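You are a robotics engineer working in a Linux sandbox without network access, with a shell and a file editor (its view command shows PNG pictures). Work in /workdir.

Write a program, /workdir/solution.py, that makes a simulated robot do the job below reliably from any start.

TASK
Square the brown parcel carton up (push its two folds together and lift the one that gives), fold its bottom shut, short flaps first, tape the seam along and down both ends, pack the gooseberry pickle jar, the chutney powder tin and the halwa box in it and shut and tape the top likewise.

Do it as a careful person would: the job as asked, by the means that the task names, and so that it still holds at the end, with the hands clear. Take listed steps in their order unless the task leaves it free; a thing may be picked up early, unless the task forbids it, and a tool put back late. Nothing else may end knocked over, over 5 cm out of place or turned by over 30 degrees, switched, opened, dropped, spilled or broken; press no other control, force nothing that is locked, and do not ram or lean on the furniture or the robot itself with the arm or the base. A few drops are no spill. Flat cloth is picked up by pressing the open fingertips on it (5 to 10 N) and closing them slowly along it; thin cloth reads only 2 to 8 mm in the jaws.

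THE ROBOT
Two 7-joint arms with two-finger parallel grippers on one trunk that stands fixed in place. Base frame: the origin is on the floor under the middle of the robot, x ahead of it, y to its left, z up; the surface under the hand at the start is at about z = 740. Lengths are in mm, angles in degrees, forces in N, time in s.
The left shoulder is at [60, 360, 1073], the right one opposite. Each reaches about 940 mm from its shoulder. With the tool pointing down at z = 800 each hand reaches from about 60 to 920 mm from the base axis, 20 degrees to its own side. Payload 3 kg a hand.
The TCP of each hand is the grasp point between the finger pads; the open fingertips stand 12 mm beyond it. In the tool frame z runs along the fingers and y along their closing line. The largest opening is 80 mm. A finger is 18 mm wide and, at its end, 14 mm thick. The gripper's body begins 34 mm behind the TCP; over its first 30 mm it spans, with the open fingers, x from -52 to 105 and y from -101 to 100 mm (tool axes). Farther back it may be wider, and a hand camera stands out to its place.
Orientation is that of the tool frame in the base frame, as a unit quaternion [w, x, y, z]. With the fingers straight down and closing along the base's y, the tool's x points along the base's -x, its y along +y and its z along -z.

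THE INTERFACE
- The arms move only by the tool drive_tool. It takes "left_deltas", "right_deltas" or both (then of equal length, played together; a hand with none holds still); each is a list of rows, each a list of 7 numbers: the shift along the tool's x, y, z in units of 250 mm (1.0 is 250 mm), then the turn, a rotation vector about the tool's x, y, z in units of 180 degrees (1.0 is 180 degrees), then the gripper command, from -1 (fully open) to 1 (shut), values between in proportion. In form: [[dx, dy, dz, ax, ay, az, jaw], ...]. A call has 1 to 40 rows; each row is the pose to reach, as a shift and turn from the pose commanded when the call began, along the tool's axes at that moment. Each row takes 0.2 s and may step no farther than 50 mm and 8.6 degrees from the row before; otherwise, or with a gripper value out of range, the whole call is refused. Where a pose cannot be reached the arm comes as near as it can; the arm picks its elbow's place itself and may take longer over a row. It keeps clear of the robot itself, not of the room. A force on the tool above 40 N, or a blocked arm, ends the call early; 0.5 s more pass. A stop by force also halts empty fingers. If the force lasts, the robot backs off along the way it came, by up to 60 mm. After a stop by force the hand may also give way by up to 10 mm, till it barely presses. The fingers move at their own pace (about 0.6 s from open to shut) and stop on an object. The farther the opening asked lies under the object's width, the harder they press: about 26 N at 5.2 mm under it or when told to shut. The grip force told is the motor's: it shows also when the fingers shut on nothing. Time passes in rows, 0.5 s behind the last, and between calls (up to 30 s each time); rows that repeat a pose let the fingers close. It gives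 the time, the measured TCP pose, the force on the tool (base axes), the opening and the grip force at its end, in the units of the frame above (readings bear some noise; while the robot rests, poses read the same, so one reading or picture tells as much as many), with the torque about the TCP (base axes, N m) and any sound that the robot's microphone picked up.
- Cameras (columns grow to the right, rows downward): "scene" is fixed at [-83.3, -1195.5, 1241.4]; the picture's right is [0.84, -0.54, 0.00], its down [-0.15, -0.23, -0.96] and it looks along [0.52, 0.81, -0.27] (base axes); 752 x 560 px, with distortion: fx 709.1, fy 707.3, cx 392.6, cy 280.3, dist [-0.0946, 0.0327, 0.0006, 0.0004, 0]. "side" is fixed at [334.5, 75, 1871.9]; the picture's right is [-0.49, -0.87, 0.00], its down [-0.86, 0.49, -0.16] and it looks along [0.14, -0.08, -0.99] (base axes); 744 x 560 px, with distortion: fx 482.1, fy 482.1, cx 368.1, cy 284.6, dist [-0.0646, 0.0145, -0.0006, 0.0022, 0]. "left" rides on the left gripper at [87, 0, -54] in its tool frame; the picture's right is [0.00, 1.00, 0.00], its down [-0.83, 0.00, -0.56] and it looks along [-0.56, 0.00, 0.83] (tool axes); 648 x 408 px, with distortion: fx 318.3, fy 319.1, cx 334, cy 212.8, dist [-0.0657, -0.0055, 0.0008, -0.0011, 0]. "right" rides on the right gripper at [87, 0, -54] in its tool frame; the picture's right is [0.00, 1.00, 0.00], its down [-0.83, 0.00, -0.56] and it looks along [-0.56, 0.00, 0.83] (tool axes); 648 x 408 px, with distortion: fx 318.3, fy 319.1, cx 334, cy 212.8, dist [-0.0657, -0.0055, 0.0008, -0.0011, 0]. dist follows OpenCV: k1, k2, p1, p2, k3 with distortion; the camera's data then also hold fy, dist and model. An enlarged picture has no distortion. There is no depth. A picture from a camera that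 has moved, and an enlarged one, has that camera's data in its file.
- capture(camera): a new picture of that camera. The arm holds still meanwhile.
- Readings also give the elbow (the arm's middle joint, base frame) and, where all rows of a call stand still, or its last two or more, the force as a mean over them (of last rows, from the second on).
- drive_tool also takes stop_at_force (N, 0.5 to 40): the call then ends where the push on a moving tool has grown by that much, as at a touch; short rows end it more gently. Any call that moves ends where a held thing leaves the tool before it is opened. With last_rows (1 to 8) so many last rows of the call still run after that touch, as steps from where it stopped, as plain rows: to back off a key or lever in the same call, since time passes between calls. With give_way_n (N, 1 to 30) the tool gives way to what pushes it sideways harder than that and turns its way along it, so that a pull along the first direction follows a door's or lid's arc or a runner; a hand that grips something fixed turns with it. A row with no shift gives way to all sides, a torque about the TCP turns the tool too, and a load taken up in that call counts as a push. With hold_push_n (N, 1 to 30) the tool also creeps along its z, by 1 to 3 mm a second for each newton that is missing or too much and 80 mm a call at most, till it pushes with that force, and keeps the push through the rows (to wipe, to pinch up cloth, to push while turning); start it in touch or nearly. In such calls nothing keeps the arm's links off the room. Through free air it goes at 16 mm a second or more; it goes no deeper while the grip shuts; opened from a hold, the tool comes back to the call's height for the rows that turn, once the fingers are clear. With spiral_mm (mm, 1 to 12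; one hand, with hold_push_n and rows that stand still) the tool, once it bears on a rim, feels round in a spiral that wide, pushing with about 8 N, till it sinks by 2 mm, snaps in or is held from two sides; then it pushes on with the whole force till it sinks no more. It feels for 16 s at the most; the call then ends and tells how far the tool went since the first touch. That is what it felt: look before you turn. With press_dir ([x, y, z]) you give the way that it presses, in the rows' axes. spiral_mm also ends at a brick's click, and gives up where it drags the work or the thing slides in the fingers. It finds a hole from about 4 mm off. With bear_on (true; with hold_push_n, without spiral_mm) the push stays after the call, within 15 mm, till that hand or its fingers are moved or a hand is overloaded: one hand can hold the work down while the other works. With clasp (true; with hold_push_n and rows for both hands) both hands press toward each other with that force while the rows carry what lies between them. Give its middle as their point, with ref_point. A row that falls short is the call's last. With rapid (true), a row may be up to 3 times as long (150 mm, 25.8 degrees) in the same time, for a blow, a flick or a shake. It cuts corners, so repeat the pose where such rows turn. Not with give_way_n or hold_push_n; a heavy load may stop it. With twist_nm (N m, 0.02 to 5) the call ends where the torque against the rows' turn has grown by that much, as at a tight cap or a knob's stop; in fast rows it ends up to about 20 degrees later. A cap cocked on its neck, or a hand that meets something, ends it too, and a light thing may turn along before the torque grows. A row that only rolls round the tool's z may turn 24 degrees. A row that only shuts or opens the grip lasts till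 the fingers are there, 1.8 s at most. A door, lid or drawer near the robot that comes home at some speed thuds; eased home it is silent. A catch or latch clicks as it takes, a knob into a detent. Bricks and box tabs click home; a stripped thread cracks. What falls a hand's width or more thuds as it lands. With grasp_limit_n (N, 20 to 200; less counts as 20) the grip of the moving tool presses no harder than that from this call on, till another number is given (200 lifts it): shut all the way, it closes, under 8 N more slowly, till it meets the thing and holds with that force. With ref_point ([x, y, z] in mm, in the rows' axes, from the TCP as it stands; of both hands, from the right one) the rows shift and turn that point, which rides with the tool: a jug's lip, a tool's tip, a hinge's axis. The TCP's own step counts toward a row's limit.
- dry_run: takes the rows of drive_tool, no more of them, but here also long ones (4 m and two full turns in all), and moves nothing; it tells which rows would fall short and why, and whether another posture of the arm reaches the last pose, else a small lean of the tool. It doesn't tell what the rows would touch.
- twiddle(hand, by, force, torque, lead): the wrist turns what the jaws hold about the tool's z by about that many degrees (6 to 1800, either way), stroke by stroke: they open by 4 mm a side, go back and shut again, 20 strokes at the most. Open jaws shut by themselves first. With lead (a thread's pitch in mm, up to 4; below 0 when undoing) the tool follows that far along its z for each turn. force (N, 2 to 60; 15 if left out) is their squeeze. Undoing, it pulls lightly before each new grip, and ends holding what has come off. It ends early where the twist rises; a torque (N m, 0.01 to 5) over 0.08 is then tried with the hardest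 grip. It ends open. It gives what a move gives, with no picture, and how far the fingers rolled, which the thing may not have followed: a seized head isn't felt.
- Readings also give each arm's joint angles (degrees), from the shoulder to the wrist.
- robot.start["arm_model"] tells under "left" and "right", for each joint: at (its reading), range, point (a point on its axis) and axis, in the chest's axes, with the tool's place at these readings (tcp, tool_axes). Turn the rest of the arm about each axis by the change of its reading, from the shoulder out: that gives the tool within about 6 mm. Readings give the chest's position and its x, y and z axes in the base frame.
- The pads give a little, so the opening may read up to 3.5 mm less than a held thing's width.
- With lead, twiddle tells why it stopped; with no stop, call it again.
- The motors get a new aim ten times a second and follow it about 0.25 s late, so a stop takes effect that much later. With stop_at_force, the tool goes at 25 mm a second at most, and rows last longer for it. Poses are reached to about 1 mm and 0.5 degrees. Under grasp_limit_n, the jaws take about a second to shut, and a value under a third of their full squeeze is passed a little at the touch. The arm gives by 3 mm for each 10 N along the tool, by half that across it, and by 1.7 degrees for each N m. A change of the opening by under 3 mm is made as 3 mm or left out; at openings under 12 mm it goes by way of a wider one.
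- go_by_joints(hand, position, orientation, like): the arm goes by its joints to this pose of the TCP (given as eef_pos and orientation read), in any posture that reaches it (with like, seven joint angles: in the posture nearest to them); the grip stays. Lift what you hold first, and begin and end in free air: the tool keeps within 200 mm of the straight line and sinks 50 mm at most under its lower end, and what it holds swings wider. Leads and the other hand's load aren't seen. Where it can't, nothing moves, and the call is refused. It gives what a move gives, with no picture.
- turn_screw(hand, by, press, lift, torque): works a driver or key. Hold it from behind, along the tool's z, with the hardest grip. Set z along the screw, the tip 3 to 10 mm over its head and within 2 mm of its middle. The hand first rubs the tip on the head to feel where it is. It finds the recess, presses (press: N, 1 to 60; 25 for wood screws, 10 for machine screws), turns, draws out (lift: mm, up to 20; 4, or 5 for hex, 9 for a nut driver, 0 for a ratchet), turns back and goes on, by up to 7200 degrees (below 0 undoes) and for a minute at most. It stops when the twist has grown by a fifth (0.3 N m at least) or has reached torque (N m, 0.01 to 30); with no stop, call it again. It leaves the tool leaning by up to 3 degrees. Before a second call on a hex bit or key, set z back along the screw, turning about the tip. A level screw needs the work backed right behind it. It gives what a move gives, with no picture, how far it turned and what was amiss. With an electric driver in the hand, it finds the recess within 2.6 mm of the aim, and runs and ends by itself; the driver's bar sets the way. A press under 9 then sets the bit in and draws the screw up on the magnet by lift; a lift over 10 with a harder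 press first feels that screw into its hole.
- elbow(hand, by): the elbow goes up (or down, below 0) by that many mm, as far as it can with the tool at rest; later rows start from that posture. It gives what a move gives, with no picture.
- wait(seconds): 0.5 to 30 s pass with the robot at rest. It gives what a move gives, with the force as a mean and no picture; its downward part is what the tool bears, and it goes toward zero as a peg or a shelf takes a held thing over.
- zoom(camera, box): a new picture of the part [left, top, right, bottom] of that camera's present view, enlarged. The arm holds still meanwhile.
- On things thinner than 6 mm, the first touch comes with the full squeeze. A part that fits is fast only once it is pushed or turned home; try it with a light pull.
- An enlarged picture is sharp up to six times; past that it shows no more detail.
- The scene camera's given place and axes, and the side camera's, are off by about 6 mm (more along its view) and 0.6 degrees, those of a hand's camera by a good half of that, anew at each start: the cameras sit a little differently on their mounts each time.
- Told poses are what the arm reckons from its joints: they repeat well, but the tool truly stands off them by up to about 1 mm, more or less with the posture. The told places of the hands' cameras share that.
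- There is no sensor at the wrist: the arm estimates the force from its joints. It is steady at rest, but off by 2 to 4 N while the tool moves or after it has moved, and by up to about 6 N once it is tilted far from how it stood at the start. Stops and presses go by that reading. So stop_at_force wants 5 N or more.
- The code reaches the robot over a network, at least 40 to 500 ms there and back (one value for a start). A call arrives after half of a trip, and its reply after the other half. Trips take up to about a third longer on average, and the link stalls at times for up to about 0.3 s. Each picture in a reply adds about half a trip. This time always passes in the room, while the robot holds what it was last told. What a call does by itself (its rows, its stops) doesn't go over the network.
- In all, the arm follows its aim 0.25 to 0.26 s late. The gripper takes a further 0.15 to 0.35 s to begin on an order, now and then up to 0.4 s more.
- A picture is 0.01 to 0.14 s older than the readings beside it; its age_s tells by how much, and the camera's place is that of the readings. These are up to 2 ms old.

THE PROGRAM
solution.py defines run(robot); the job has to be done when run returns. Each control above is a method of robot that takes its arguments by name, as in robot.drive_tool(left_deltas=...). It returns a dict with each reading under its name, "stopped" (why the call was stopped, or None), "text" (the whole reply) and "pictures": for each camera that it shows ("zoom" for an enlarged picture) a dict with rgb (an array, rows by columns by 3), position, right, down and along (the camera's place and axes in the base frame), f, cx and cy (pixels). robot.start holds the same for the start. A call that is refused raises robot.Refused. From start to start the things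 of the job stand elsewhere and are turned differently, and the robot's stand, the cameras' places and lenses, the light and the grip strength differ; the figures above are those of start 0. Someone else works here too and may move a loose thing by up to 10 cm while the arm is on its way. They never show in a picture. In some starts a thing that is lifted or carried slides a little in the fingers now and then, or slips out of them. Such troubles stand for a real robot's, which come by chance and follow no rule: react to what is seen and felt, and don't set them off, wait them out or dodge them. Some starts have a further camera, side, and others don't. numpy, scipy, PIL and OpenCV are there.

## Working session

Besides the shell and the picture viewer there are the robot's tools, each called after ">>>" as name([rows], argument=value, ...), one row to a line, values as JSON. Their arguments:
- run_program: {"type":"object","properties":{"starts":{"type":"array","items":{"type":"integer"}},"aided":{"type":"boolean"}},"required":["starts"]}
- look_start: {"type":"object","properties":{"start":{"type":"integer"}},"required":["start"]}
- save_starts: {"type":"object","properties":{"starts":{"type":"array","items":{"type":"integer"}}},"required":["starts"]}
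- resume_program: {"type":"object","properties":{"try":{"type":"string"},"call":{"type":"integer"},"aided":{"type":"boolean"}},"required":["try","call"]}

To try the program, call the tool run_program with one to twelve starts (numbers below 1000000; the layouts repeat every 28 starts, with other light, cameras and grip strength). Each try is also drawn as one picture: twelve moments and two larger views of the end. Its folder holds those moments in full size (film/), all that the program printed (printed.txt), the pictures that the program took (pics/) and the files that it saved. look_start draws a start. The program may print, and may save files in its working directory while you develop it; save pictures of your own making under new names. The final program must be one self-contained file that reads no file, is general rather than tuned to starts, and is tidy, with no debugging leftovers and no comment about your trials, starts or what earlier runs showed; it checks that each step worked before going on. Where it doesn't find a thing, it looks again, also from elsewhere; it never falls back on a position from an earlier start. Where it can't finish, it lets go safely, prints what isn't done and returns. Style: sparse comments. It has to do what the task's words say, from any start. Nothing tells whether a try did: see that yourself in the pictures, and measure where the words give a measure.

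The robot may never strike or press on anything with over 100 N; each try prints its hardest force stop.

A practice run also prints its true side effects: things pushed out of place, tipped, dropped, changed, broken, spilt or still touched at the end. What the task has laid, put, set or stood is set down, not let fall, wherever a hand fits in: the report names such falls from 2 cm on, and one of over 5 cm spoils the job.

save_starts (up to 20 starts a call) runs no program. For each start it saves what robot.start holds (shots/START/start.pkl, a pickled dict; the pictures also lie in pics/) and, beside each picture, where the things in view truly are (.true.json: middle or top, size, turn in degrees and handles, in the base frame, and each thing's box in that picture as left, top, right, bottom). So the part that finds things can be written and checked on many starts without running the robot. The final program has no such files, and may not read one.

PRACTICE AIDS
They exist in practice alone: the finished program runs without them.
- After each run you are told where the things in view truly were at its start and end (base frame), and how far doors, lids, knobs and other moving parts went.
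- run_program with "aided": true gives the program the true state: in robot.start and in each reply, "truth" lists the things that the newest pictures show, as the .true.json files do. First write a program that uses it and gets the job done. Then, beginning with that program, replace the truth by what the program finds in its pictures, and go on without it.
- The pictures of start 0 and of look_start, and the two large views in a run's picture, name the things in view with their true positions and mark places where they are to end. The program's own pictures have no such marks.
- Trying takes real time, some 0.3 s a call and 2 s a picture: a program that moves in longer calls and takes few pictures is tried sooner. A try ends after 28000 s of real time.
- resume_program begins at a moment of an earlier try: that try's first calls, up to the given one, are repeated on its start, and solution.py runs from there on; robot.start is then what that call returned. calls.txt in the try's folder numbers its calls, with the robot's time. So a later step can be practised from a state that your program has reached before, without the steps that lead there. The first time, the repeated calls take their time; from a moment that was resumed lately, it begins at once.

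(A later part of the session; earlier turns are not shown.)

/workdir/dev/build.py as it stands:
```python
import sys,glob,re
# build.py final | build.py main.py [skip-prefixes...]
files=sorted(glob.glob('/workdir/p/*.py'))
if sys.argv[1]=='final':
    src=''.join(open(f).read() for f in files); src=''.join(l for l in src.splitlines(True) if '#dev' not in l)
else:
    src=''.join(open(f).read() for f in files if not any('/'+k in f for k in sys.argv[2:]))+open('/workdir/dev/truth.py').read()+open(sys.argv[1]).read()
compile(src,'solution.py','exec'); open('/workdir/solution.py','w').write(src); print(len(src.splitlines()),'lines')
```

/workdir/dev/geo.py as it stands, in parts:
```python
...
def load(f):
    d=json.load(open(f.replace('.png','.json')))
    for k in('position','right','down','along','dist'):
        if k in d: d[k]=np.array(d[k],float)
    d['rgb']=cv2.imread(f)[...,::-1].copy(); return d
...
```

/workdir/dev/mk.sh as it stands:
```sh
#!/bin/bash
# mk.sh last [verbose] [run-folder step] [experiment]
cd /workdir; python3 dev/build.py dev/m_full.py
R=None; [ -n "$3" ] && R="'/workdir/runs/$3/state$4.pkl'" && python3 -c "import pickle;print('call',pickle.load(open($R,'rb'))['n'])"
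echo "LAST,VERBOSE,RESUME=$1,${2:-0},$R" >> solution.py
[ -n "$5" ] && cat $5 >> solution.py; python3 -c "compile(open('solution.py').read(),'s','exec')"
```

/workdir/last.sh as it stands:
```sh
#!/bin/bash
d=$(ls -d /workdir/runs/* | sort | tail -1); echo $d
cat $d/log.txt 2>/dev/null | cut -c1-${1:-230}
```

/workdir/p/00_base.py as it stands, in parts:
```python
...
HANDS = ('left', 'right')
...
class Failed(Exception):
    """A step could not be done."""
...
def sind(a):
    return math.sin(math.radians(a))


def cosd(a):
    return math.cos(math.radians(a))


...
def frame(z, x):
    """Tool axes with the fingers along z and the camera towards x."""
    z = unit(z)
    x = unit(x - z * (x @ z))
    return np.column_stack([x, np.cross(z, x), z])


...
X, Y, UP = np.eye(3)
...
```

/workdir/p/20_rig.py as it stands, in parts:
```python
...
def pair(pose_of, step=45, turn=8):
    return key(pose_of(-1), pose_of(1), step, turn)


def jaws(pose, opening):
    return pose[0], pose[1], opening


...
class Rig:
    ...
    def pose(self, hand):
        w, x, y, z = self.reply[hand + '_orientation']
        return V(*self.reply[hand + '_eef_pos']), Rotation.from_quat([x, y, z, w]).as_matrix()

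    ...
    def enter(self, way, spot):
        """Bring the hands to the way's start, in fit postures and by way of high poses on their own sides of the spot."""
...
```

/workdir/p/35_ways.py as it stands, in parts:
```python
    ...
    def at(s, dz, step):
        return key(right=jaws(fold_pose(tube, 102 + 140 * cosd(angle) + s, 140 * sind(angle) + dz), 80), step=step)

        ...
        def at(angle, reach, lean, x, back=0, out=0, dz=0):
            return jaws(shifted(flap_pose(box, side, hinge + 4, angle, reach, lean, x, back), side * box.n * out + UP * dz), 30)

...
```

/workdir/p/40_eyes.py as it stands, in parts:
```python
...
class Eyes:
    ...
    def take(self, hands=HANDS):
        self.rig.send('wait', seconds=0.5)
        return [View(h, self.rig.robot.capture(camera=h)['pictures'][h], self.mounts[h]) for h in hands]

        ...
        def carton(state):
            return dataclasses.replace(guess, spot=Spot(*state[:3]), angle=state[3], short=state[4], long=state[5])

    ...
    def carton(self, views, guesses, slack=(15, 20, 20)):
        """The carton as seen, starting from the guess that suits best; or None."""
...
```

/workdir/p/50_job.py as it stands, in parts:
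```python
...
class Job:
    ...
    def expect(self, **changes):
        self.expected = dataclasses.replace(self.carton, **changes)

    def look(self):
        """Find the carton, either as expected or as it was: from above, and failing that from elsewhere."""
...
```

```bash
cd /workdir; for s in 30 47 36; do echo "--- $s"; awk '/^== 6/,/^== 7/' runs/088_start$s/log.txt | grep "heard\|fit\|^hold" | sed -e 's/  */ /g' | cut -c1-150 | head -40; done
```

```text
--- 30
hold [ 18.1 184.2 -1.1] 191 310
 #97 t254 drive 3 L[-1.4 -2.9 9.2] 55 R[-2.1 -2. -2.8] 22 heard: rip 
 #99 t256 drive 3 L[-1.2 -2.5 7.8] 55 R[-1.6 -1.8 -3.6] 22 heard: rip 
 #101 t258 drive 3 L[-2.2 -2.9 7.6] 55 R[-1.7 -2.8 -3. ] 22 heard: rip 
 #103 t263 drive 9 L[-1.8 -3.9 7. ] 55 R[-2. -3. 4.5] 22 heard: rip 
 #105 t274 drive 40 L[ 0.3 -2.1 -0.1] 53 R[-1.4 -0.8 5.1] 22 heard: rip, rip, rip, rip, rip 
 #112 t289 drive 3 L[ 0.8 -0.3 12.1] 53 R[-5.6 -5.1 -3.5] 22 heard: rip 
 #113 t291 drive 7 L[-0.3 -0.6 13. ] 53 R[-3.5 -3.9 -3.5] 22 heard: rip 
 #114 t295 drive 15 L[-1.1 -1.6 12.9] 53 R[-2. -2.5 -3.7] 22 heard: snap 
 #125 fit (550.2,-162.1,229.5) th86 up s91 l87 q0.98 from(0.2,0.6,-0.1) err(-0.7,-0.5,0.3) true th87 up bb=90 fb=90 lb=90 rb=90
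hold [ 18.3 182.2 -0. ] 202 306
 #141 t364 drive 8 L[-0.4 2.4 6.7] 54 R[-1.4 -0.9 5.1] 22 heard: rip 
 #143 t376 drive 40 L[-0.9 -0.4 -1.8] 54 R[-1. -1.8 8.1] 22 heard: rip, rip, rip, rip, rip 
 #148 t390 drive 17 L[-0.9 -0.9 9.4] 54 R[-1.9 -2.3 -3.4] 22 heard: snap 
 #159 fit (550.1,-162.1,229.5) th86 up s90 l87 q0.98 from(-0.0,0.0,-0.0) err(-0.5,-0.8,0.3) true th87 up bb=90 fb=90 lb=90 rb=90
hold [ 18.3 182.1 -0. ] 200 304
 #173 t454 drive 8 L[-0.2 -1.8 6.8] 54 R[-2.4 -1. 3.9] 22 heard: rip 
 #175 t466 drive 40 L[-1.2 -1.2 -1.9] 54 R[-1.6 -2.2 4.1] 22 heard: rip, rip, rip, rip, rip 
 #179 t476 drive 3 L[ 0.5 0. 10.4] 54 R[-5.7 -4.5 -1.9] 22 heard: rip 
 #180 t481 drive 17 L[-1.1 -1.2 10.6] 54 R[-2.7 -2.7 -3.1] 22 heard: snap 
 #191 fit (549.4,-161.8,229.4) th86 up s90 l87 q0.99 from(-0.2,0.7,0.1) err(-0.5,-0.6,0.2) true th87 up bb=90 fb=90 lb=90 rb=90 rt=1
--- 47
hold [ 17.6 173. 1.5] 142 270
 #90 t230 drive 4 L[-2.9 2.6 14.5] 54 R[ 1.2 -0.5 -5.8] 22 heard: rip 
 #92 t233 drive 4 L[-2.7 0.2 13.2] 54 R[ 2.5 0.7 -5.2] 22 heard: rip 
 #94 t235 drive 3 L[-2.6 1.3 14.3] 54 R[ 1.8 0.3 -4.2] 22 heard: rip 
 #96 t238 drive 8 L[-1.8 0.4 13.5] 54 R[3.1 1.7 4.6] 22 heard: rip, rip 
 #98 t250 drive 40 L[-2.7 -1. -0.7] 53 R[2. 1.9 7.7] 22 heard: rip, rip, rip, rip, rip 
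 #99 t256 drive 29 L[-3. -0.4 13.9] 53 R[ 1. -1.4 -4.3] 22 heard: rip 
 #100 t257 drive 3 L[-0.7 0.9 15.6] 53 R[-0.7 -3.5 -5. ] 22 heard: rip 
 #104 t264 drive 7 L[ 0.6 2. 14.6] 53 R[-4.6 -6.3 -4.4] 22 heard: rip 
 #105 t267 drive 15 L[-3.4 -0.8 14.7] 53 R[ 2.8 0.2 -5.5] 22 heard: snap 
 #116 fit (598.4,-104.1,226.7) th86 up s91 l90 q0.94 from(-0.4,-0.8,-0.6) err(-2.9,-0.9,0.1) true th87 up bb=90 fb=90 lb=90 rb=90
hold [ 17.8 173. 1.3] 137 266
 #130 t330 drive 9 L[-2.7 0.2 12.2] 54 R[3.7 1.5 4. ] 22 heard: rip, rip 
 #132 t342 drive 40 L[-2.5 0.7 0.4] 54 R[2.6 1.5 8.4] 22 heard: rip, rip, rip, rip, rip, rip 
 #134 t350 drive 7 L[-1. 1.4 13.3] 54 R[-2. -4.4 -3.9] 22 heard: rip 
 #135 t354 drive 15 L[-2.8 1.3 13.1] 54 R[ 2.7 -0.6 -6.2] 22 heard: snap 
 #146 fit (600.3,-105.2,227.2) th86 up s91 l90 q0.95 from(0.4,-2.1,-0.5) err(-2.6,-0.5,0.4) true th87 up bb=90 fb=90 lb=90 rb=90
--- 36
hold [ 18.5 181.4 1.9] 213 310
 #87 t227 drive 3 L[ 1.1 0.9 10.2] 54 R[-1.2 -0.7 -5.8] 22 heard: rip 
 #90 t231 drive 2 L[-0.1 1.9 11.3] 54 R[-1.2 -1.6 -5.8] 22 heard: snap 
 #91 t232 drive 3 L[-1.9 1.7 9.9] 54 R[-1.5 -0.6 -5. ] 22 heard: rip 
 #93 t235 drive 3 L[-1.1 -0.2 10.9] 54 R[-1.5 -0.5 -5.4] 22 heard: rip 
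 #95 t239 drive 8 L[-1.1 0.2 9.9] 53 R[0.7 0.7 5.1] 22 heard: rip 
 #97 t250 drive 40 L[1.4 0. 0.4] 53 R[-1.1 1. 8.7] 22 heard: rip, rip, rip, rip, rip 
 #102 t263 drive 7 L[ 1.6 2.8 13.4] 53 R[-3.5 -2.9 -5.2] 22 heard: rip 
 #103 t265 drive 6 L[ 1.4 2.6 12.8] 53 R[-4.6 -5.1 -4. ] 22 heard: rip 
 #104 t269 drive 15 L[-1.5 1.3 13.4] 53 R[-2. -0.8 -5.7] 22 heard: snap 
 #115 fit (544.7,-81.5,229.7) th86 up s91 l90 q0.96 from(0.4,-0.1,-0.2) err(-1.4,-1.1,0.5) true th87 up bb=90 fb=90 lb=90 rb=90
hold [ 18.6 183.4 1.7] 197 286
 #132 t341 drive 9 L[-0.1 0.8 8.4] 54 R[-1.4 0.3 4.8] 22 heard: rip, rip 
 #134 t353 drive 40 L[-0.2 1.9 -0.5] 54 R[-1.2 -0.7 6.5] 22 heard: rip, rip, rip, rip, rip 
 #139 t368 drive 17 L[-1.3 0.5 12.9] 54 R[-2.3 -0.6 -6.2] 22 heard: snap 
 #150 fit (544.1,-81.1,229.6) th86 up s91 l90 q0.97 from(-0.0,0.7,0.0) err(-1.4,-0.9,0.5) true th87 up bb=90 fb=90 lb=90 rb=90 rt=1
hold [ 18. 183.8 2.8] 207 310
 #167 t440 drive 9 L[-0.9 1.3 11. ] 54 R[-0.5 0.1 5.1] 22 heard: rip, rip 
 #169 t452 drive 40 L[-0.4 1.4 -1. ] 54 R[-1.4 1.9 7. ] 22 heard: rip, rip, rip, rip, rip 
 #174 t467 drive 17 L[-1.4 1. 12.8] 54 R[-0.9 -0.1 -6.8] 22 heard: snap 
 #185 fit (544.6,-81.1,229.6) th86 up s91 l90 q0.97 from(0.3,-0.4,0.1) err(-1.6,-0.5,0.4) true th87 up bb=90 fb=90 lb=90 rb=90
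hold [ 18.4 185.7 2.3] 216 322
 #202 t540 drive 8 L[0.3 1.5 9.3] 54 R[-0.4 -0.2 3.1] 22 heard: rip 
 #204 t552 drive 40 L[-0.5 2.5 -0.2] 54 R[-0.7 -0.8 5.8] 22 heard: rip, rip, rip, rip, rip 
 #209 t566 drive 17 L[-1.6 1.6 11. ] 54 R[-1.1 -1.9 -7.1] 22 heard: snap 
 #220 fit (545.4,-81.2,229.7) th86 up s90 l90 q0.97 from(0.4,-0.7,-0.1) err(-1.7,-0.7,0.3) true th87 up bb=90 fb=90 lb=90 rb=90 rt=1
hold [ 18.5 182.5 2.4] 206 306
 #237 t639 drive 8 L[1. 2.1 6.9] 54 R[-0.4 -0.4 3.5] 22 heard: rip 
 #239 t651 drive 40 L[1.1 1.5 1.1] 54 R[-1.3 0.2 7.7] 22 heard: rip, rip, rip, rip, rip 
 #242 t660 drive 3 L[ 0.6 0.7 11.2] 54 R[-2.6 -3.1 -5.5] 22 heard: rip 
 #243 t664 drive 17 L[-0.7 0.7 11.5] 54 R[-2. -0.6 -6.2] 22 heard: snap 
 #254 fit (545.8,-81.4,229.8) th86 up s91 l90 q0.99 from(0.1,-0.5,-0.1) err(-1.5,-0.6,0.4) true th87 up bb=90 fb=90 lb=90 rb=90
```

```bash
cd /workdir && export OMP_NUM_THREADS=1 && cat > /tmp/x1.py <<'EOF'
NOTES=0
def wall_key(box,top):
    return pair(lambda side:(box.at(side*215,0,top+130),frame(-UP*cosd(10)-side*box.e*sind(10),side*box.e)))
def tape(self):
    self.rig.aim={h:jaws(self.rig.pose(h),56) for h in HANDS}
    self.rig.enter([wall_key(self.carton.spot,174)],self.carton.spot); V_=self.eyes.take()
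    self.look()
    raise Failed('x')
Job.tape=tape
_j=Job.perform
def perform(self,a,t): self.expect(long=90,short=90); self.look(); a()
Job.perform=perform
EOF
dev/mk.sh 6 0 088_start30 6 /tmp/x1.py
```

```text
1817 lines
call 83
```

>>> resume_program(try="088_start30", call=125, aided=true)

```text
start 30: the program ran to its end; ended at 328 s after 15 calls; force stops 0; side effects: none; picture: runs/089_start30/film.png
truly, at the start (base frame, mm): brown parcel carton middle [589.0, -202.0, 742.0], turned -67.0 degrees; gooseberry pickle jar middle [614.0, 47.0, 782.0], turned -39.0 degrees; brown parcel carton inside top [548.0, -220.0, 813.0], turned -67.0 degrees; chutney powder tin middle [671.0, 117.0, 783.0], turned -39.0 degrees; halwa box middle [728.0, 187.0, 778.0], turned -39.0 degrees; food board middle [671.0, 117.0, 744.0], turned -39.0 degrees; brown parcel carton back bottom flap middle [565.0, -365.0, 751.0], turned to 0.0 degrees (shut 90.0, open 0.0); brown parcel carton front bottom flap middle [509.0, -236.0, 742.0], turned to 0.0 degrees (shut 90.0, open 0.0); brown parcel carton left bottom flap middle [501.0, -207.0, 748.0], turned to 0.0 degrees (shut 90.0, open 0.0); brown parcel carton right bottom flap middle [580.0, -391.0, 744.0], turned to -0.0 degrees (shut 90.0, open 0.0); brown parcel carton back wall middle [644.0, -330.0, 751.0], turned to 178.0 degrees (shut 90.0, open 0.0); brown parcel carton left wall middle [577.0, -174.0, 748.0], turned to 2.0 degrees (shut 90.0, open 0.0); brown parcel carton back top flap middle [723.0, -296.0, 751.0], turned to 0.0 degrees (shut 90.0, open 0.0); brown parcel carton left top flap middle [652.0, -142.0, 748.0], turned to 0.0 degrees (shut 90.0, open 0.0); brown parcel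 carton front top flap middle [668.0, -168.0, 742.0], turned to 0.0 degrees (shut 90.0, open 0.0); blue tape gun middle [597.0, -544.0, 769.0], turned 13.0 degrees
truly, at the end (base frame, mm): brown parcel carton middle [498.0, -114.0, 861.0], turned -131.0 degrees; gooseberry pickle jar middle [614.0, 47.0, 782.0], turned -39.0 degrees; brown parcel carton inside top [552.0, -161.0, 906.0], turned -131.0 degrees; chutney powder tin middle [671.0, 117.0, 783.0], turned -39.0 degrees; halwa box middle [728.0, 187.0, 778.0], turned -39.0 degrees; brown parcel carton right bottom flap middle [508.0, -214.0, 908.0], turned to 89.7 degrees (shut 90.0, open 0.0); brown parcel carton front bottom flap middle [525.0, -137.0, 912.0], turned to 90.0 degrees (shut 90.0, open 0.0); brown parcel carton left bottom flap middle [592.0, -112.0, 908.0], turned to 89.7 degrees (shut 90.0, open 0.0); brown parcel carton back bottom flap middle [575.0, -189.0, 912.0], turned to 89.6 degrees (shut 90.0, open 0.0); brown parcel carton right wall middle [484.0, -240.0, 861.0], turned to 87.2 degrees (shut 90.0, open 0.0); brown parcel carton left wall middle [617.0, -86.0, 861.0], turned to 87.2 degrees (shut 90.0, open 0.0); brown parcel carton back wall middle [602.0, -212.0, 861.0], turned to 92.8 degrees (shut 90.0, open 0.0)
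truly, parts that move: brown parcel carton back bottom flap turns from 90 (shut) to 0 (open) degrees: 0 at the start, -5.1 to 90 on the way, 89.6 at the end; brown parcel carton front bottom flap turns from 90 (shut) to 0 (open) degrees: 0 at the start, -1.5 to 90 on the way, 90 at the end; brown parcel carton left bottom flap turns from 90 (shut) to 0 (open) degrees: 0 at the start, 0 to 109.7 on the way, 89.7 at the end; brown parcel carton right bottom flap turns from 90 (shut) to 0 (open) degrees: -0 at the start, -0.2 to 109.7 on the way, 89.7 at the end; brown parcel carton back wall turns from 90 (shut) to 0 (open) degrees: 178 at the start, 87.6 to 178 on the way, 92.8 at the end; brown parcel carton left wall turns from 90 (shut) to 0 (open) degrees: 2 at the start, 2 to 92.4 on the way, 87.2 at the end; brown parcel carton back top flap turns from 90 (shut) to 0 (open) degrees: 0 at the start, 0 to 3.2 on the way, 1.3 at the end; brown parcel carton left top flap turns from 90 (shut) to 0 (open) degrees: 0 at the start, 0 to 0 on the way, 0 at the end
```

```bash
cd /workdir && ./last.sh 150 | grep -v go_by | head -8; d=$(ls -d runs/* | sort | tail -1); ls $d/pics | grep png | tail -8
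```

```text
/workdir/runs/089_start30
== 6 tape the bottom #83 t0 real0
  #88 fit (550.2,-161.9,229.4) th86 up s90 l88 q0.99 from(0.4,0.7,-0.1) err(-0.9,-0.5,0.2) true th87 up bb=90 fb=90 lb=90 rb=90
  #98 fit (550.2,-162.2,229.4) th86 up s91 l87 q0.98 from(-0.3,-0.1,0.0) err(-0.7,-0.4,0.2) true th87 up bb=90 fb=90 lb=90 rb=90
Traceback (most recent call last):
  File "solution.py", line 1781, in run
    print(f'== {i} {name} #{px.n} t{px.t:.0f} real{time.time()-t0:.0f}'); job.perform(step,test)
                                                                          ~~~~~~~~~~~^^^^^^^^^^^
155_right.png
159_left.png
160_right.png
165_left.png
166_right.png
170_left.png
171_right.png
```

```bash
cd /workdir && python3 - <<'EOF'
import pickle,cv2,numpy as np
sh=pickle.load(open('/workdir/runs/089_start30/shots2.pkl','rb'))
im=[x['pic']['rgb'][...,::-1] for x in sh[2:6]]
cv2.imwrite('/workdir/view/a.png',np.vstack([np.hstack(im[:2]),np.hstack(im[2:])]))
EOF
```

```text
(no output)
```

View /workdir/view/a.png

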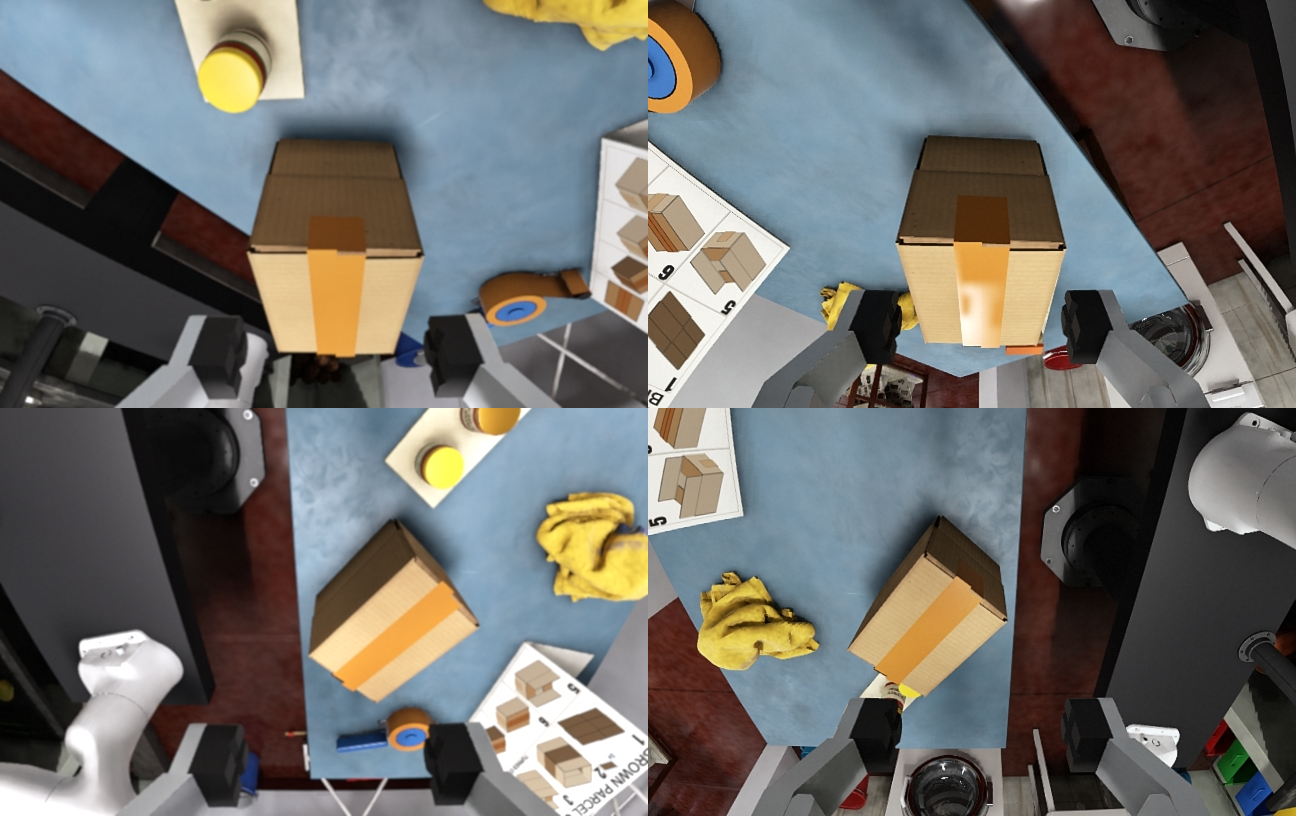

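```bash
cd /workdir; ls; wc -l p/*.py; cat p/50_job.py
```

```text
cl.py
dev
exp1.py
exp2.py
exp3.py
fl.py
fp.py
gun.py
kin.py
kt.py
kt10.py
kt2.py
kt3.py
kt4.py
kt5.py
kt6.py
kt7.py
kt8.py
kt9.py
last.sh
lay.py
lib0.py
lib1.py
log.txt
mont.py
off.py
p
p_ok1
pics
pk.py
runs
shots
solution.py
sq.py
start0
t1.py
view
  108 p/00_base.py
   93 p/10_arm.py
   65 p/15_ground.py
  272 p/20_rig.py
   95 p/30_poses.py
  219 p/35_ways.py
   86 p/38_models.py
  319 p/40_eyes.py
  103 p/45_layout.py
  308 p/50_job.py
 1668 total


# ---------------------------------------------------------------- the job

# Where each item goes in the carton (s, n), the heading of the hand's camera from e, and the hand's lean.
PLACES = {HALWA: (0, 0, -119, 0), JAR: (63, -10, 180, 20), TIN: (-63, 10, 0, 20)}
TRIES = 5


class Job:
    def __init__(self, robot):
        self.ground = Ground()
        self.rig = Rig(robot, self.ground)
        self.eyes = Eyes(self.rig, self.ground)
        self.carton = self.expected = self.work = self.turning = self.gun = self.gun_home = None
        self.items, self.views, self.loose, self.hold = {}, [], set(), Hold()

    def steps(self):
        """Each step's name, its action, and the test of what is seen afterwards."""
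        def shutting(end):
            return [(f'fold the short {end} flaps', self.fold_short, lambda: self.carton.short > 35 and self.carton.angle > 78),
                    (f'fold the long {end} flaps', self.fold_long, lambda: self.carton.long > 28),
                    (f'tape the {end}', self.tape, self.is_taped)]

        return [('find the things', self.find_things, lambda: self.work is not None),
                ('push the carton open', self.push_open, lambda: self.carton.angle > 20),
                ('square the carton', self.square, lambda: self.carton.angle > 52),
                ('stand the carton on its top', self.stand_up, lambda: self.carton.standing),
                *shutting('bottom'),
                ('turn the carton over', self.turn_over, lambda: self.carton.shut),
                ('stand the carton on its bottom', self.stand_up, lambda: self.carton.standing),
                ('spread the top flaps', self.spread, lambda: self.carton.long < -35),
                *((f'pack the {name}', functools.partial(self.pack, name), functools.partial(self.is_packed, name)) for name in ITEMS),
                *shutting('top')]

    def perform(self, action, test):
        for _ in range(TRIES):
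            try:
                action()
            except Blocked as mishap:
                print('Interrupted:', mishap)
                self.rig.withdraw()
                self.free_hands()
            self.look()
            if test():
                return
        raise Failed(f'it did not work in {TRIES} tries')

    def free_hands(self):
        for _ in range(3):
            try:
                return self.put_gun(self.gun) if self.rig.load['right'] is not None else None
            except Blocked:
                self.rig.withdraw()

    def expect(self, **changes):
        self.expected = dataclasses.replace(self.carton, **changes)

    def look(self):
        """Find the carton, either as expected or as it was: from above, and failing that from elsewhere."""
        guesses = [carton for carton in (self.expected, self.carton) if carton]
        self.expected, self.views = None, []
        for viewpoint in (perch_key, near_key, lambda spot: survey_key(400)) if guesses else ():
            try:
                self.rig.enter([viewpoint(guesses[0].middle())], guesses[0].middle())
            except Blocked:
                self.rig.withdraw()
            self.views += self.eyes.take()
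            found = self.eyes.carton(self.views, guesses)
            if found:
                self.carton = found
                return
        raise Failed('the carton is not to be seen')

    def do(self, way):
        self.rig.enter(way, self.carton.middle())
        self.rig.follow(way[1:])

    def find_things(self):
        rig, eyes = self.rig, self.eyes
        for x in (330, 400, 270):
            rig.follow([survey_key(x)])
            views = eyes.take()
            guess = eyes.seek_carton(views, Carton(Spot(550, -120, 280)), 260, 88)
            for viewpoint in (near_key, perch_key):
                rig.follow([viewpoint(guess.middle())])
                views += eyes.take()
            carton, agreeing = eyes.fit_carton(views, guess, (0.3, 0.1, 0.1), calibrate=True)
            self.gun, self.items = eyes.gun(views, Spot(580, -480, 0), 240, range(-48, 73, 8), 0.3), eyes.items(views)
            if agreeing > 0.85 and self.gun and len(self.items) == len(ITEMS):
                eyes.map_table(views, carton, self.gun, self.items)
                self.carton, self.work = carton, choose_work(self.ground)
                return
        raise Failed('the carton, the tape gun or an item is not to be seen')

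    def push_open(self):
        for _ in range(3):
            route = choose_squaring(self.ground, self.carton.spot, self.work)
            if np.linalg.norm(route[-1].c - route[0].c) + abs(route[-1].yaw - route[0].yaw) == 0:
                break
            self.expect(spot=route[-1])
            self.do(dragging_way(route))
            self.look()
        self.expect(spot=self.carton.spot.moved(60), angle=40)
        self.do(opening_way(self.carton.spot))

    def square(self):
        self.expect(spot=self.carton.spot.moved(75), angle=62)
        self.do(bending_way(self.carton.spot, self.carton.angle))

    def stand_up(self):
        tube, angle = self.carton.spot, self.carton.angle
        by = next((by for by in range(0, 170, 10) if wrist_room(tube.moved(-by), angle) > 35), 170)
        if by and not self.carton.shut:
            self.expect(spot=tube.moved(-by - 5))
            self.do(sliding_way(tube, angle, by + 5))
            self.look()
        self.expect(spot=self.work, standing=True, angle=max(72, self.carton.angle))
        self.do(standing_way(self.carton.spot, self.carton.angle, self.work, self.carton.foot))

    def fold_short(self):
        approach, press, retreat = creasing_way(self.carton.spot, self.carton.hinge)
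        self.rig.enter(approach + press + retreat, self.carton.spot)
        self.rig.follow(approach[1:])
        # The flaps jam until they have drawn the carton square, so they are worked in.
        for _ in range(8):
            self.rig.follow(press, stop_at_force=18)
            if all(self.rig.pose(h)[0][2] < press[0][h][0][2] + (12 if self.carton.shut else 6) for h in HANDS):
                self.expect(angle=90, short=55)
                break
            self.rig.follow(retreat[:1] + approach[-1:])
        self.rig.follow(retreat)

    def fold_long(self):
        self.loose = {(end, depth) for end in ('near', 'far') for depth in WALL_DEPTHS}
        self.expect(long=46)
        self.do(folding_way(self.carton.spot, self.carton.hinge, self.carton.long < -25))

    def find_gun(self):
        """Bring the right hand over the gun, wherever it lies now."""
        for _ in range(4):
            self.rig.enter([over_gun(self.gun)] + sum(gripping_way(self.gun), []), self.carton.spot)
            views = self.eyes.take(['right'])
            gun = self.eyes.gun(views, self.gun, 112, self.gun.yaw + np.arange(-56, 57, 8), 0.65)
            if gun:
                near, self.gun = np.linalg.norm(gun.c - self.gun.c) < 30 and abs(wrap(gun.yaw - self.gun.yaw)) < 15, gun
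                self.ground.mark('gun', 58, gun_outlines(gun))
                if near:
                    return
            else:
                for x in (330, 420):
                    self.rig.enter([survey_key(x)], Spot(x, -100, 0))
                    views += self.eyes.take()
                self.gun = self.eyes.gun(views, self.gun, 320, range(0, 360, 12), 0.25) or self.gun
        raise Failed('the tape gun is not to be seen')

    def take_gun(self):
        for _ in range(TRIES):
            self.find_gun()
            self.gun_home, self.hold = self.gun_home or self.gun, Hold()
            grip, lift = gripping_way(self.gun)
            try:
                self.rig.follow(grip)
                if 18 < self.rig.opening('right') < 26:
                    self.rig.follow(lift)
                    self.rig.load['right'] = GUN
                    return
            except Blocked as mishap:
                print('Interrupted:', mishap)
            self.rig.withdraw()
        raise Failed('the tape gun cannot be gripped')

    def put_gun(self, spot):
        def at(lift, step=45):
            return key(right=gun_pose(spot, lift, self.hold), step=step)

        self.rig.enter([at(330), at(0)], self.carton.spot)
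        self.rig.follow([at(25, 30)])
        self.rig.follow([at(0, 5)], stop_at_force=12)
        self.rig.load['right'], self.gun = None, spot
        self.ground.mark('gun', 58, gun_outlines(spot))
        self.rig.follow([key(right=jaws(self.rig.aim['right'], 56))] * 3 + [at(250)])

    def lay_tape(self):
        """One pass with the gun. A stretch of an end wall is taped once tape is heard to come off the roll there."""
        rig, box, top = self.rig, self.carton.spot, self.carton.hinge + 6

        def way(stage):
            return taping_way(box, top, self.hold)[stage]

        def roll(stage, normal, level, force):
            """Press the roller against the face with this normal, and correct the hold by where they meet."""
            ripped = rig.hears('rip', way(stage), hold_push_n=force, press_dir=(rig.aim['right'][1].T @ -normal).tolist())
            miss = (self.hold.place(rig.pose('right'))[0] - box.at(0, 0, top)) @ normal - level
            self.note(stage)  #dev
            if abs(miss) > 20:
                raise Blocked('the roller has missed the carton')
            self.hold.along += miss
            return ripped

        rig.enter(sum(taping_way(box, top, self.hold).values(), []), box)
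        self.hold = self.eyes.hold(self.eyes.take(['left'])[0], rig.pose('right')) or self.hold
        self.note('show')  #dev
        rig.follow(way('hold'))
        # The grip bears little steady push across the gun, so the tape is dabbed onto the near wall.
        for stage in (('near', depth) for depth in WALL_DEPTHS[::-1]):
            for _ in range(4):
                if stage in self.loose:
                    rig.follow(way(stage)[:1])
                    if rig.hears('rip', way(stage)[1:], rapid=True):
                        self.loose.remove(stage)
                    self.hold.along, self.hold.tilt = self.hold.along + 0.8, self.hold.tilt - 0.3
                    self.note(stage)  #dev
        rig.follow(way('over'))
        roll('begin', UP, 10, 9)
        rig.follow(way('let go'))
        roll('along', UP, 10, 9)
        rig.follow(way('round'))
        for stage in (('far', depth) for depth in WALL_DEPTHS):
            if any(roll(stage, box.e, 114, force) for force in (6, 7.5, 9) if stage in self.loose):
                self.loose.remove(stage)
        if not rig.hears('snap', way('cut')):
            print('The tape was not heard to part.')
        rig.follow(way('clear'))

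    def tape(self):
        self.take_gun()
        if not self.carton.shut:
            self.turning = choose_turning(self.ground, self.carton.spot)
            self.gun = choose_parking(self.ground, self.gun_home, swept(turning_way(self.carton.spot, self.turning)))
        else:
            self.gun = self.gun_home
        self.lay_tape()
        self.expect(long=90, short=90)
        self.put_gun(self.gun)

    def is_taped(self):
        return not self.loose and self.carton.long > 75 and self.eyes.seam_taped(self.views, self.carton)

    def turn_over(self):
        self.expect(spot=self.turning.moved(0, 35), standing=False, shut=True, short=0, long=0)
        self.do(turning_way(self.carton.spot, self.turning))

    def spread(self):
        self.expect(long=-58)
        self.do(spreading_way(self.carton.spot))

    def find_item(self, name):
        """Bring the left hand over the item, wherever it stands now."""
        for height in (150, 150, 330, 150):
            spot, views = self.items[name].spot, []
            for aside in (-45, 45):
                above = [key((spot.c + V(-height / 4, aside, 70 + height), DOWN, 80))]
                self.rig.follow(above) if views else self.rig.enter(above, self.carton.spot)
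                views += self.eyes.take(['left'])
            others = [item.spot for other, item in self.items.items() if other != name and KINDS[other].colour == KINDS[name].colour]
            item = self.eyes.item(views, name, spot, height, others)
            if item:
                self.items[name] = item
                self.ground.mark(name, item.top, [KINDS[name].outline(item.spot)])
                if height < 200 and np.linalg.norm(item.spot.c - spot.c) < 40:
                    return item
        raise Failed(f'the {name} is not to be seen')

    def place_of(self, name):
        s, n, facing, _ = PLACES[name]
        return Spot(*self.carton.spot.at(s, n)[:2], self.carton.spot.yaw + facing)

    def pack(self, name):
        item, goal, lean = self.find_item(name), self.place_of(name), PLACES[name][3]
        yaws = range(0, 360, 20) if lean else (item.spot.yaw, item.spot.yaw + 180)

        def ways(yaw):
            return packing_way(Spot(*item.spot.c[:2], yaw), item.top, KINDS[name].width, goal, lean)

        def worth(yaw):
            take, carry, lower, _ = ways(yaw)
            margin = self.rig.arms['left'].follow(self.rig.joints('left'), [k['left'] for k in take + carry + lower])[1]
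            return min(self.ground.clearance(swept(take), [name]), 8) * 3 + min(margin, 15) - 0.03 * abs(wrap(yaw - goal.yaw))

        take, carry, lower, leave = ways(max(yaws, key=worth))
        self.rig.enter(take + carry + lower + leave, self.carton.spot)
        self.rig.follow(take[1:], grasp_limit_n=20)
        if abs(self.rig.opening('left') - KINDS[name].width + 2) > 6:
            raise Blocked(f'the {name} is not in the fingers')
        self.rig.follow(carry)
        self.rig.follow(lower, stop_at_force=10)
        self.rig.follow([key(jaws(self.rig.aim['left'], KINDS[name].width + 9))] * 3 + leave, grasp_limit_n=200)

    def is_packed(self, name):
        if self.eyes.inside(self.views, name, self.place_of(name)):
            del self.items[name], self.ground.things[name]
        return name not in self.items


def run(robot):
    job = Job(robot)
    steps = job.steps()
    try:
        while steps:
            job.perform(*steps[0][1:])
            del steps[0]
    except Exception as failure:
        job.rig.withdraw()
        job.free_hands()
        print(f'Stopped: {failure}. Not done: ' + '; '.join(name for name, _, _ in steps))
    else:
        print('The carton is packed and taped.')
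```

```bash
cd /workdir; cat p/00_base.py p/10_arm.py p/15_ground.py
```

```text
"""Erect a flat carton, tape its bottom, pack three items and tape its top.

Carton axes: e runs along its length (to the robot's right), n across it (away from the robot).
Lengths are in mm, angles in degrees. A hand pose is (position, rotation matrix[, opening]).
"""
import contextlib
import dataclasses
import functools
import itertools
import math

import cv2
import numpy as np
from scipy.ndimage import gaussian_filter1d, map_coordinates
from scipy.optimize import least_squares
from scipy.spatial.transform import Rotation

TABLE = 740.0
HANDS = ('left', 'right')
SIDE = {'left': -1, 'right': 1}


class Failed(Exception):
    """A step could not be done."""


# ---------------------------------------------------------------- geometry

def V(*a):
    return np.array(a, float)


def sind(a):
    return math.sin(math.radians(a))


def cosd(a):
    return math.cos(math.radians(a))


def wrap(a, period=360):
    return (a + period / 2) % period - period / 2


def unit(v):
    return np.asarray(v, float) / np.linalg.norm(v)


def heading(a):
    return V(cosd(a), sind(a), 0)


def azimuth(v):
    return math.degrees(math.atan2(v[1], v[0]))


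def rot(axis, deg):
    return cv2.Rodrigues(unit(axis) * math.radians(deg))[0]


def rotvec(R):
    return Rotation.from_matrix(R).as_rotvec()


def frame(z, x):
    """Tool axes with the fingers along z and the camera towards x."""
    z = unit(z)
    x = unit(x - z * (x @ z))
    return np.column_stack([x, np.cross(z, x), z])


def tip_at(point, R, x=0.0, y=0.0):
    """Hand pose that puts the point (x, y) of the fingertips' end face at point."""
    return point - R @ V(x, y, 12), R


def shifted(pose, by):
    return (pose[0] + by, *pose[1:])


def between(a, b, rows):
    turn = rotvec(a[1].T @ b[1])
    return [(a[0] + (b[0] - a[0]) * t, a[1] @ cv2.Rodrigues(turn * t)[0]) for t in np.arange(1, rows + 1) / rows]


def row_count(a, b, step, turn):
    angle = math.degrees(np.linalg.norm(rotvec(a[1].T @ b[1])))
    return max(1, math.ceil(np.linalg.norm(b[0] - a[0]) / step), math.ceil(angle / turn))


X, Y, UP = np.eye(3)
DOWN = frame(-UP, -X)


class Spot:
    """A place and heading on the table."""

    def __init__(self, x, y, yaw):
        self.c, self.yaw = V(x, y, TABLE), yaw
        self.e, self.n = heading(yaw), heading(yaw + 90)

    def at(self, s=0.0, n=0.0, z=0.0):
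        return self.c + self.e * s + self.n * n + UP * z

    def moved(self, s=0.0, n=0.0):
        return Spot(*self.at(s, n)[:2], self.yaw)


# ---------------------------------------------------------------- arms

STRETCHED = 27.0  # elbow angle of the longest reach
LINKS = 21  # spheres around an arm's links

# Solids are modelled as rows of spheres (x, y, z, radius).
HAND = np.array([(0, y, z, 9) for y in (-32, 0, 32) for z in (3, -12, -27)]
                + [(0, y, z, 22) for y in np.linspace(-80, 80, 7) for z in (-55, -80)]
                + [(-36, 0, -66, 19), (89, 0, -69, 21), (62, 0, -82, 10), (45, 0, -95, 10)]
                + [(0, 0, z, 46) for z in (-125, -160, -210, -245)], float)
GUN = np.array([(-68, 28, 22, 55), (-118, -8, 38, 30), (-164, -33, 53, 20), (72, 0, -24, 16), (105, 0, -34, 16)], float)


def placed(solid, pose):
    return np.column_stack([solid[:, :3] @ pose[1].T + pose[0], solid[:, 3]])


def gap(a, b):
    return float((np.linalg.norm(a[:, None, :3] - b[None, :, :3], axis=2) - a[:, None, 3] - b[None, :, 3]).min())


class Arm:
    """Kinematics of one arm, used to choose postures."""

    def __init__(self, start, hand):
        model, chest = start['arm_model'][hand], np.array(start['chest axes'], float).T
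        origin = np.array(start['chest position'], float)
        self.side, self.zero = SIDE[hand], np.array(model['at'], float)
        self.low, self.high = np.array(model['range'], float).T
        self.low[3] = max(self.low[3], STRETCHED)
        self.points = np.array(model['point'], float) @ chest.T + origin
        self.axes = np.array([unit(chest @ a) for a in np.array(model['axis'], float)])
        self.tcp = chest @ np.array(model['tcp'], float) + origin
        self.tool = Rotation.from_matrix(chest @ np.array(model['tool_axes'], float).T).as_matrix()
        self.skew = np.array([np.cross(np.eye(3), a) for a in self.axes])

    def forward(self, q):
        a = np.radians(q - self.zero)[:, None, None]
        turns = np.eye(3) + np.sin(a) * self.skew + (1 - np.cos(a)) * (self.skew @ self.skew)
        R, t, points, axes = np.eye(3), np.zeros(3), np.empty((7, 3)), np.empty((7, 3))
        for i in range(7):
            points[i], axes[i] = R @ self.points[i] + t, R @ self.axes[i]
            R = R @ turns[i]
            t = points[i] - R @ self.points[i]
        return R @ self.tcp + t, R @ self.tool, points, axes

    def solve(self, q, pose, relax=2, steps=20):
        """Joint angles near q for the pose, and their distance from the limits (below 0: not reached)."""
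        for i in range(relax + steps):
            p, R, points, axes = self.forward(q)
            miss = np.r_[(pose[0] - p) / 300, cv2.Rodrigues(pose[1] @ R.T)[0][:, 0]]
            if i >= relax and np.linalg.norm(miss) < 2e-3:
                return q, float(np.minimum(q - self.low, self.high - q).min())
            J = np.vstack([np.cross(axes, p - points).T / 300, axes.T])
            inverse = J.T @ np.linalg.inv(J @ J.T + 1e-4 * np.eye(6))
            move = inverse @ miss
            if i < relax:
                inward = -0.06 * ((2 * q - self.low - self.high) / (self.high - self.low)) ** 5
                move += inward - inverse @ (J @ inward)
            move *= min(1.0, 0.35 / max(1e-9, abs(move).max()))
            q = np.clip(q + np.degrees(move), self.low, self.high)
        return q, -100 * float(np.linalg.norm(miss))

    def follow(self, q, way):
        """Postures along the way, and the smallest margin met."""
        q, worst = self.solve(np.array(q, float), way[0], steps=60)
        postures = [q]
        for a, b in zip(way, way[1:]):
            for pose in between(a, b, row_count(a, b, 70, 20)):
                q, margin = self.solve(q, pose)
                worst = min(worst, margin)
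            postures.append(q)
        return postures, worst

    def keeps_close(self, q, route):
        """Whether a straight move of the joints to the route's end stays near the route, and the tool near a straight line."""
        line = np.linspace(q, route[-1], len(route) + 1)
        path, wanted = (np.array([self.forward(q)[0] for q in qs]) for qs in (line, route))
        chord = np.linspace(path[0], path[-1], 20)
        return (np.linalg.norm(path[1:] - wanted, axis=1).max() < 50 and path[:, 2].min() > chord[:, 2].min() - 30
                and np.linalg.norm(path[:, None] - chord, axis=2).min(1).max() < 150)

    def body(self, q):
        """Spheres around the links and, after these, around the hand."""
        p, R, points, axes = self.forward(q)
        shoulder, elbow, wrist = points[0], points[3], points[4]
        upper, fore, across = unit(points[2] - shoulder), axes[4] * np.sign(axes[4] @ (wrist - elbow)), axes[5] * self.side
        links = ([(*(shoulder - UP * k), 65) for k in (0, 100, 200)] + [(*(shoulder + axes[1] * k), 58) for k in (-75, 75)]
                 + [(*(shoulder + upper * k), 58) for k in (110, 170, 230)] + [(*(elbow + axes[3] * k), 55) for k in (-58, 0, 58)]
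                 + [(*(wrist - fore * k + across * out), r) for k, out, r in (
                     (320, 0, 54), (265, 0, 54), (220, 0, 54), (180, 50, 42), (140, 80, 28), (100, 88, 28), (55, 95, 28),
                     (0, 30, 50), (0, 82, 50), (0, -5, 45))])
        return np.vstack([links, placed(HAND, (p, R))])


# ---------------------------------------------------------------- table map

def rectangle(spot, s, n):
    return np.array([spot.at(a, b) for a, b in ((s[0], n[0]), (s[1], n[0]), (s[1], n[1]), (s[0], n[1]))])


def circle(middle, radius):
    return np.array([middle + radius * heading(a) for a in range(0, 360, 15)])


def dotted(outline, z=0.0):
    """Points along a closed outline, as spheres without a radius."""
    points = np.vstack([np.linspace(a, b, 2 + int(np.linalg.norm(b - a) / 20)) for a, b in zip(outline, np.roll(outline, 1, 0))])
    return np.column_stack([points + UP * z, np.zeros(len(points))])


def gun_outlines(spot):
    head = np.vstack([circle(spot.at(36.5, 11), 53), circle(spot.at(141, -50), 13), spot.at(-21, -30), spot.at(150, -10)])
    return [cv2.convexHull(head[:, :2].astype(np.float32))[:, 0], rectangle(spot, (-153, -21), (-30, -5))]


class Ground:
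    """Map of the table top and of what stands on it."""
    CELL, CORNER, SHAPE = 4.0, V(100, -900), (260, 400)

    def __init__(self):
        self.things, self.table = {}, None

    def points(self):
        cells = np.stack(np.indices(self.SHAPE), -1)
        return np.dstack([self.CORNER + cells * self.CELL, np.full(self.SHAPE, TABLE)])

    def look_up(self, field, points):
        cells = np.clip(np.rint((points[:, :2] - self.CORNER) / self.CELL).astype(int), 0, np.array(self.SHAPE) - 1)
        return field[cells[:, 0], cells[:, 1]]

    def fill(self, outlines):
        mask = np.zeros(self.SHAPE, np.uint8)
        for outline in outlines:
            cells = (outline[:, :2] - self.CORNER) / self.CELL
            cv2.fillPoly(mask, [np.rint(cells[:, ::-1] * 16).astype(np.int32)], 1, shift=4)
        return mask > 0

    def distance(self, mask):
        """Distance of each cell from the masked area, negative within it."""
        outside, inside = (cv2.distanceTransform(m.astype(np.uint8), cv2.DIST_L2, 5) for m in (~mask, mask))
        return np.minimum(outside - inside, 500) * self.CELL

    def mark(self, name, top, outlines):
        self.things[name] = top, self.distance(self.fill(outlines))

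    def clearance(self, solid, ignore=()):
        least = 1000.0
        for name, (top, field) in self.things.items():
            if name not in ignore:
                aside, above = self.look_up(field, solid), solid[:, 2] - TABLE - top
                apart = np.where((aside > 0) & (above > 0), np.hypot(aside, above), np.maximum(aside, above))
                least = min(least, float((apart - solid[:, 3]).min()))
        return least

    def support(self, points):
        """How far the points lie within the table's edges."""
        return float(-self.look_up(self.table, points).max())
```

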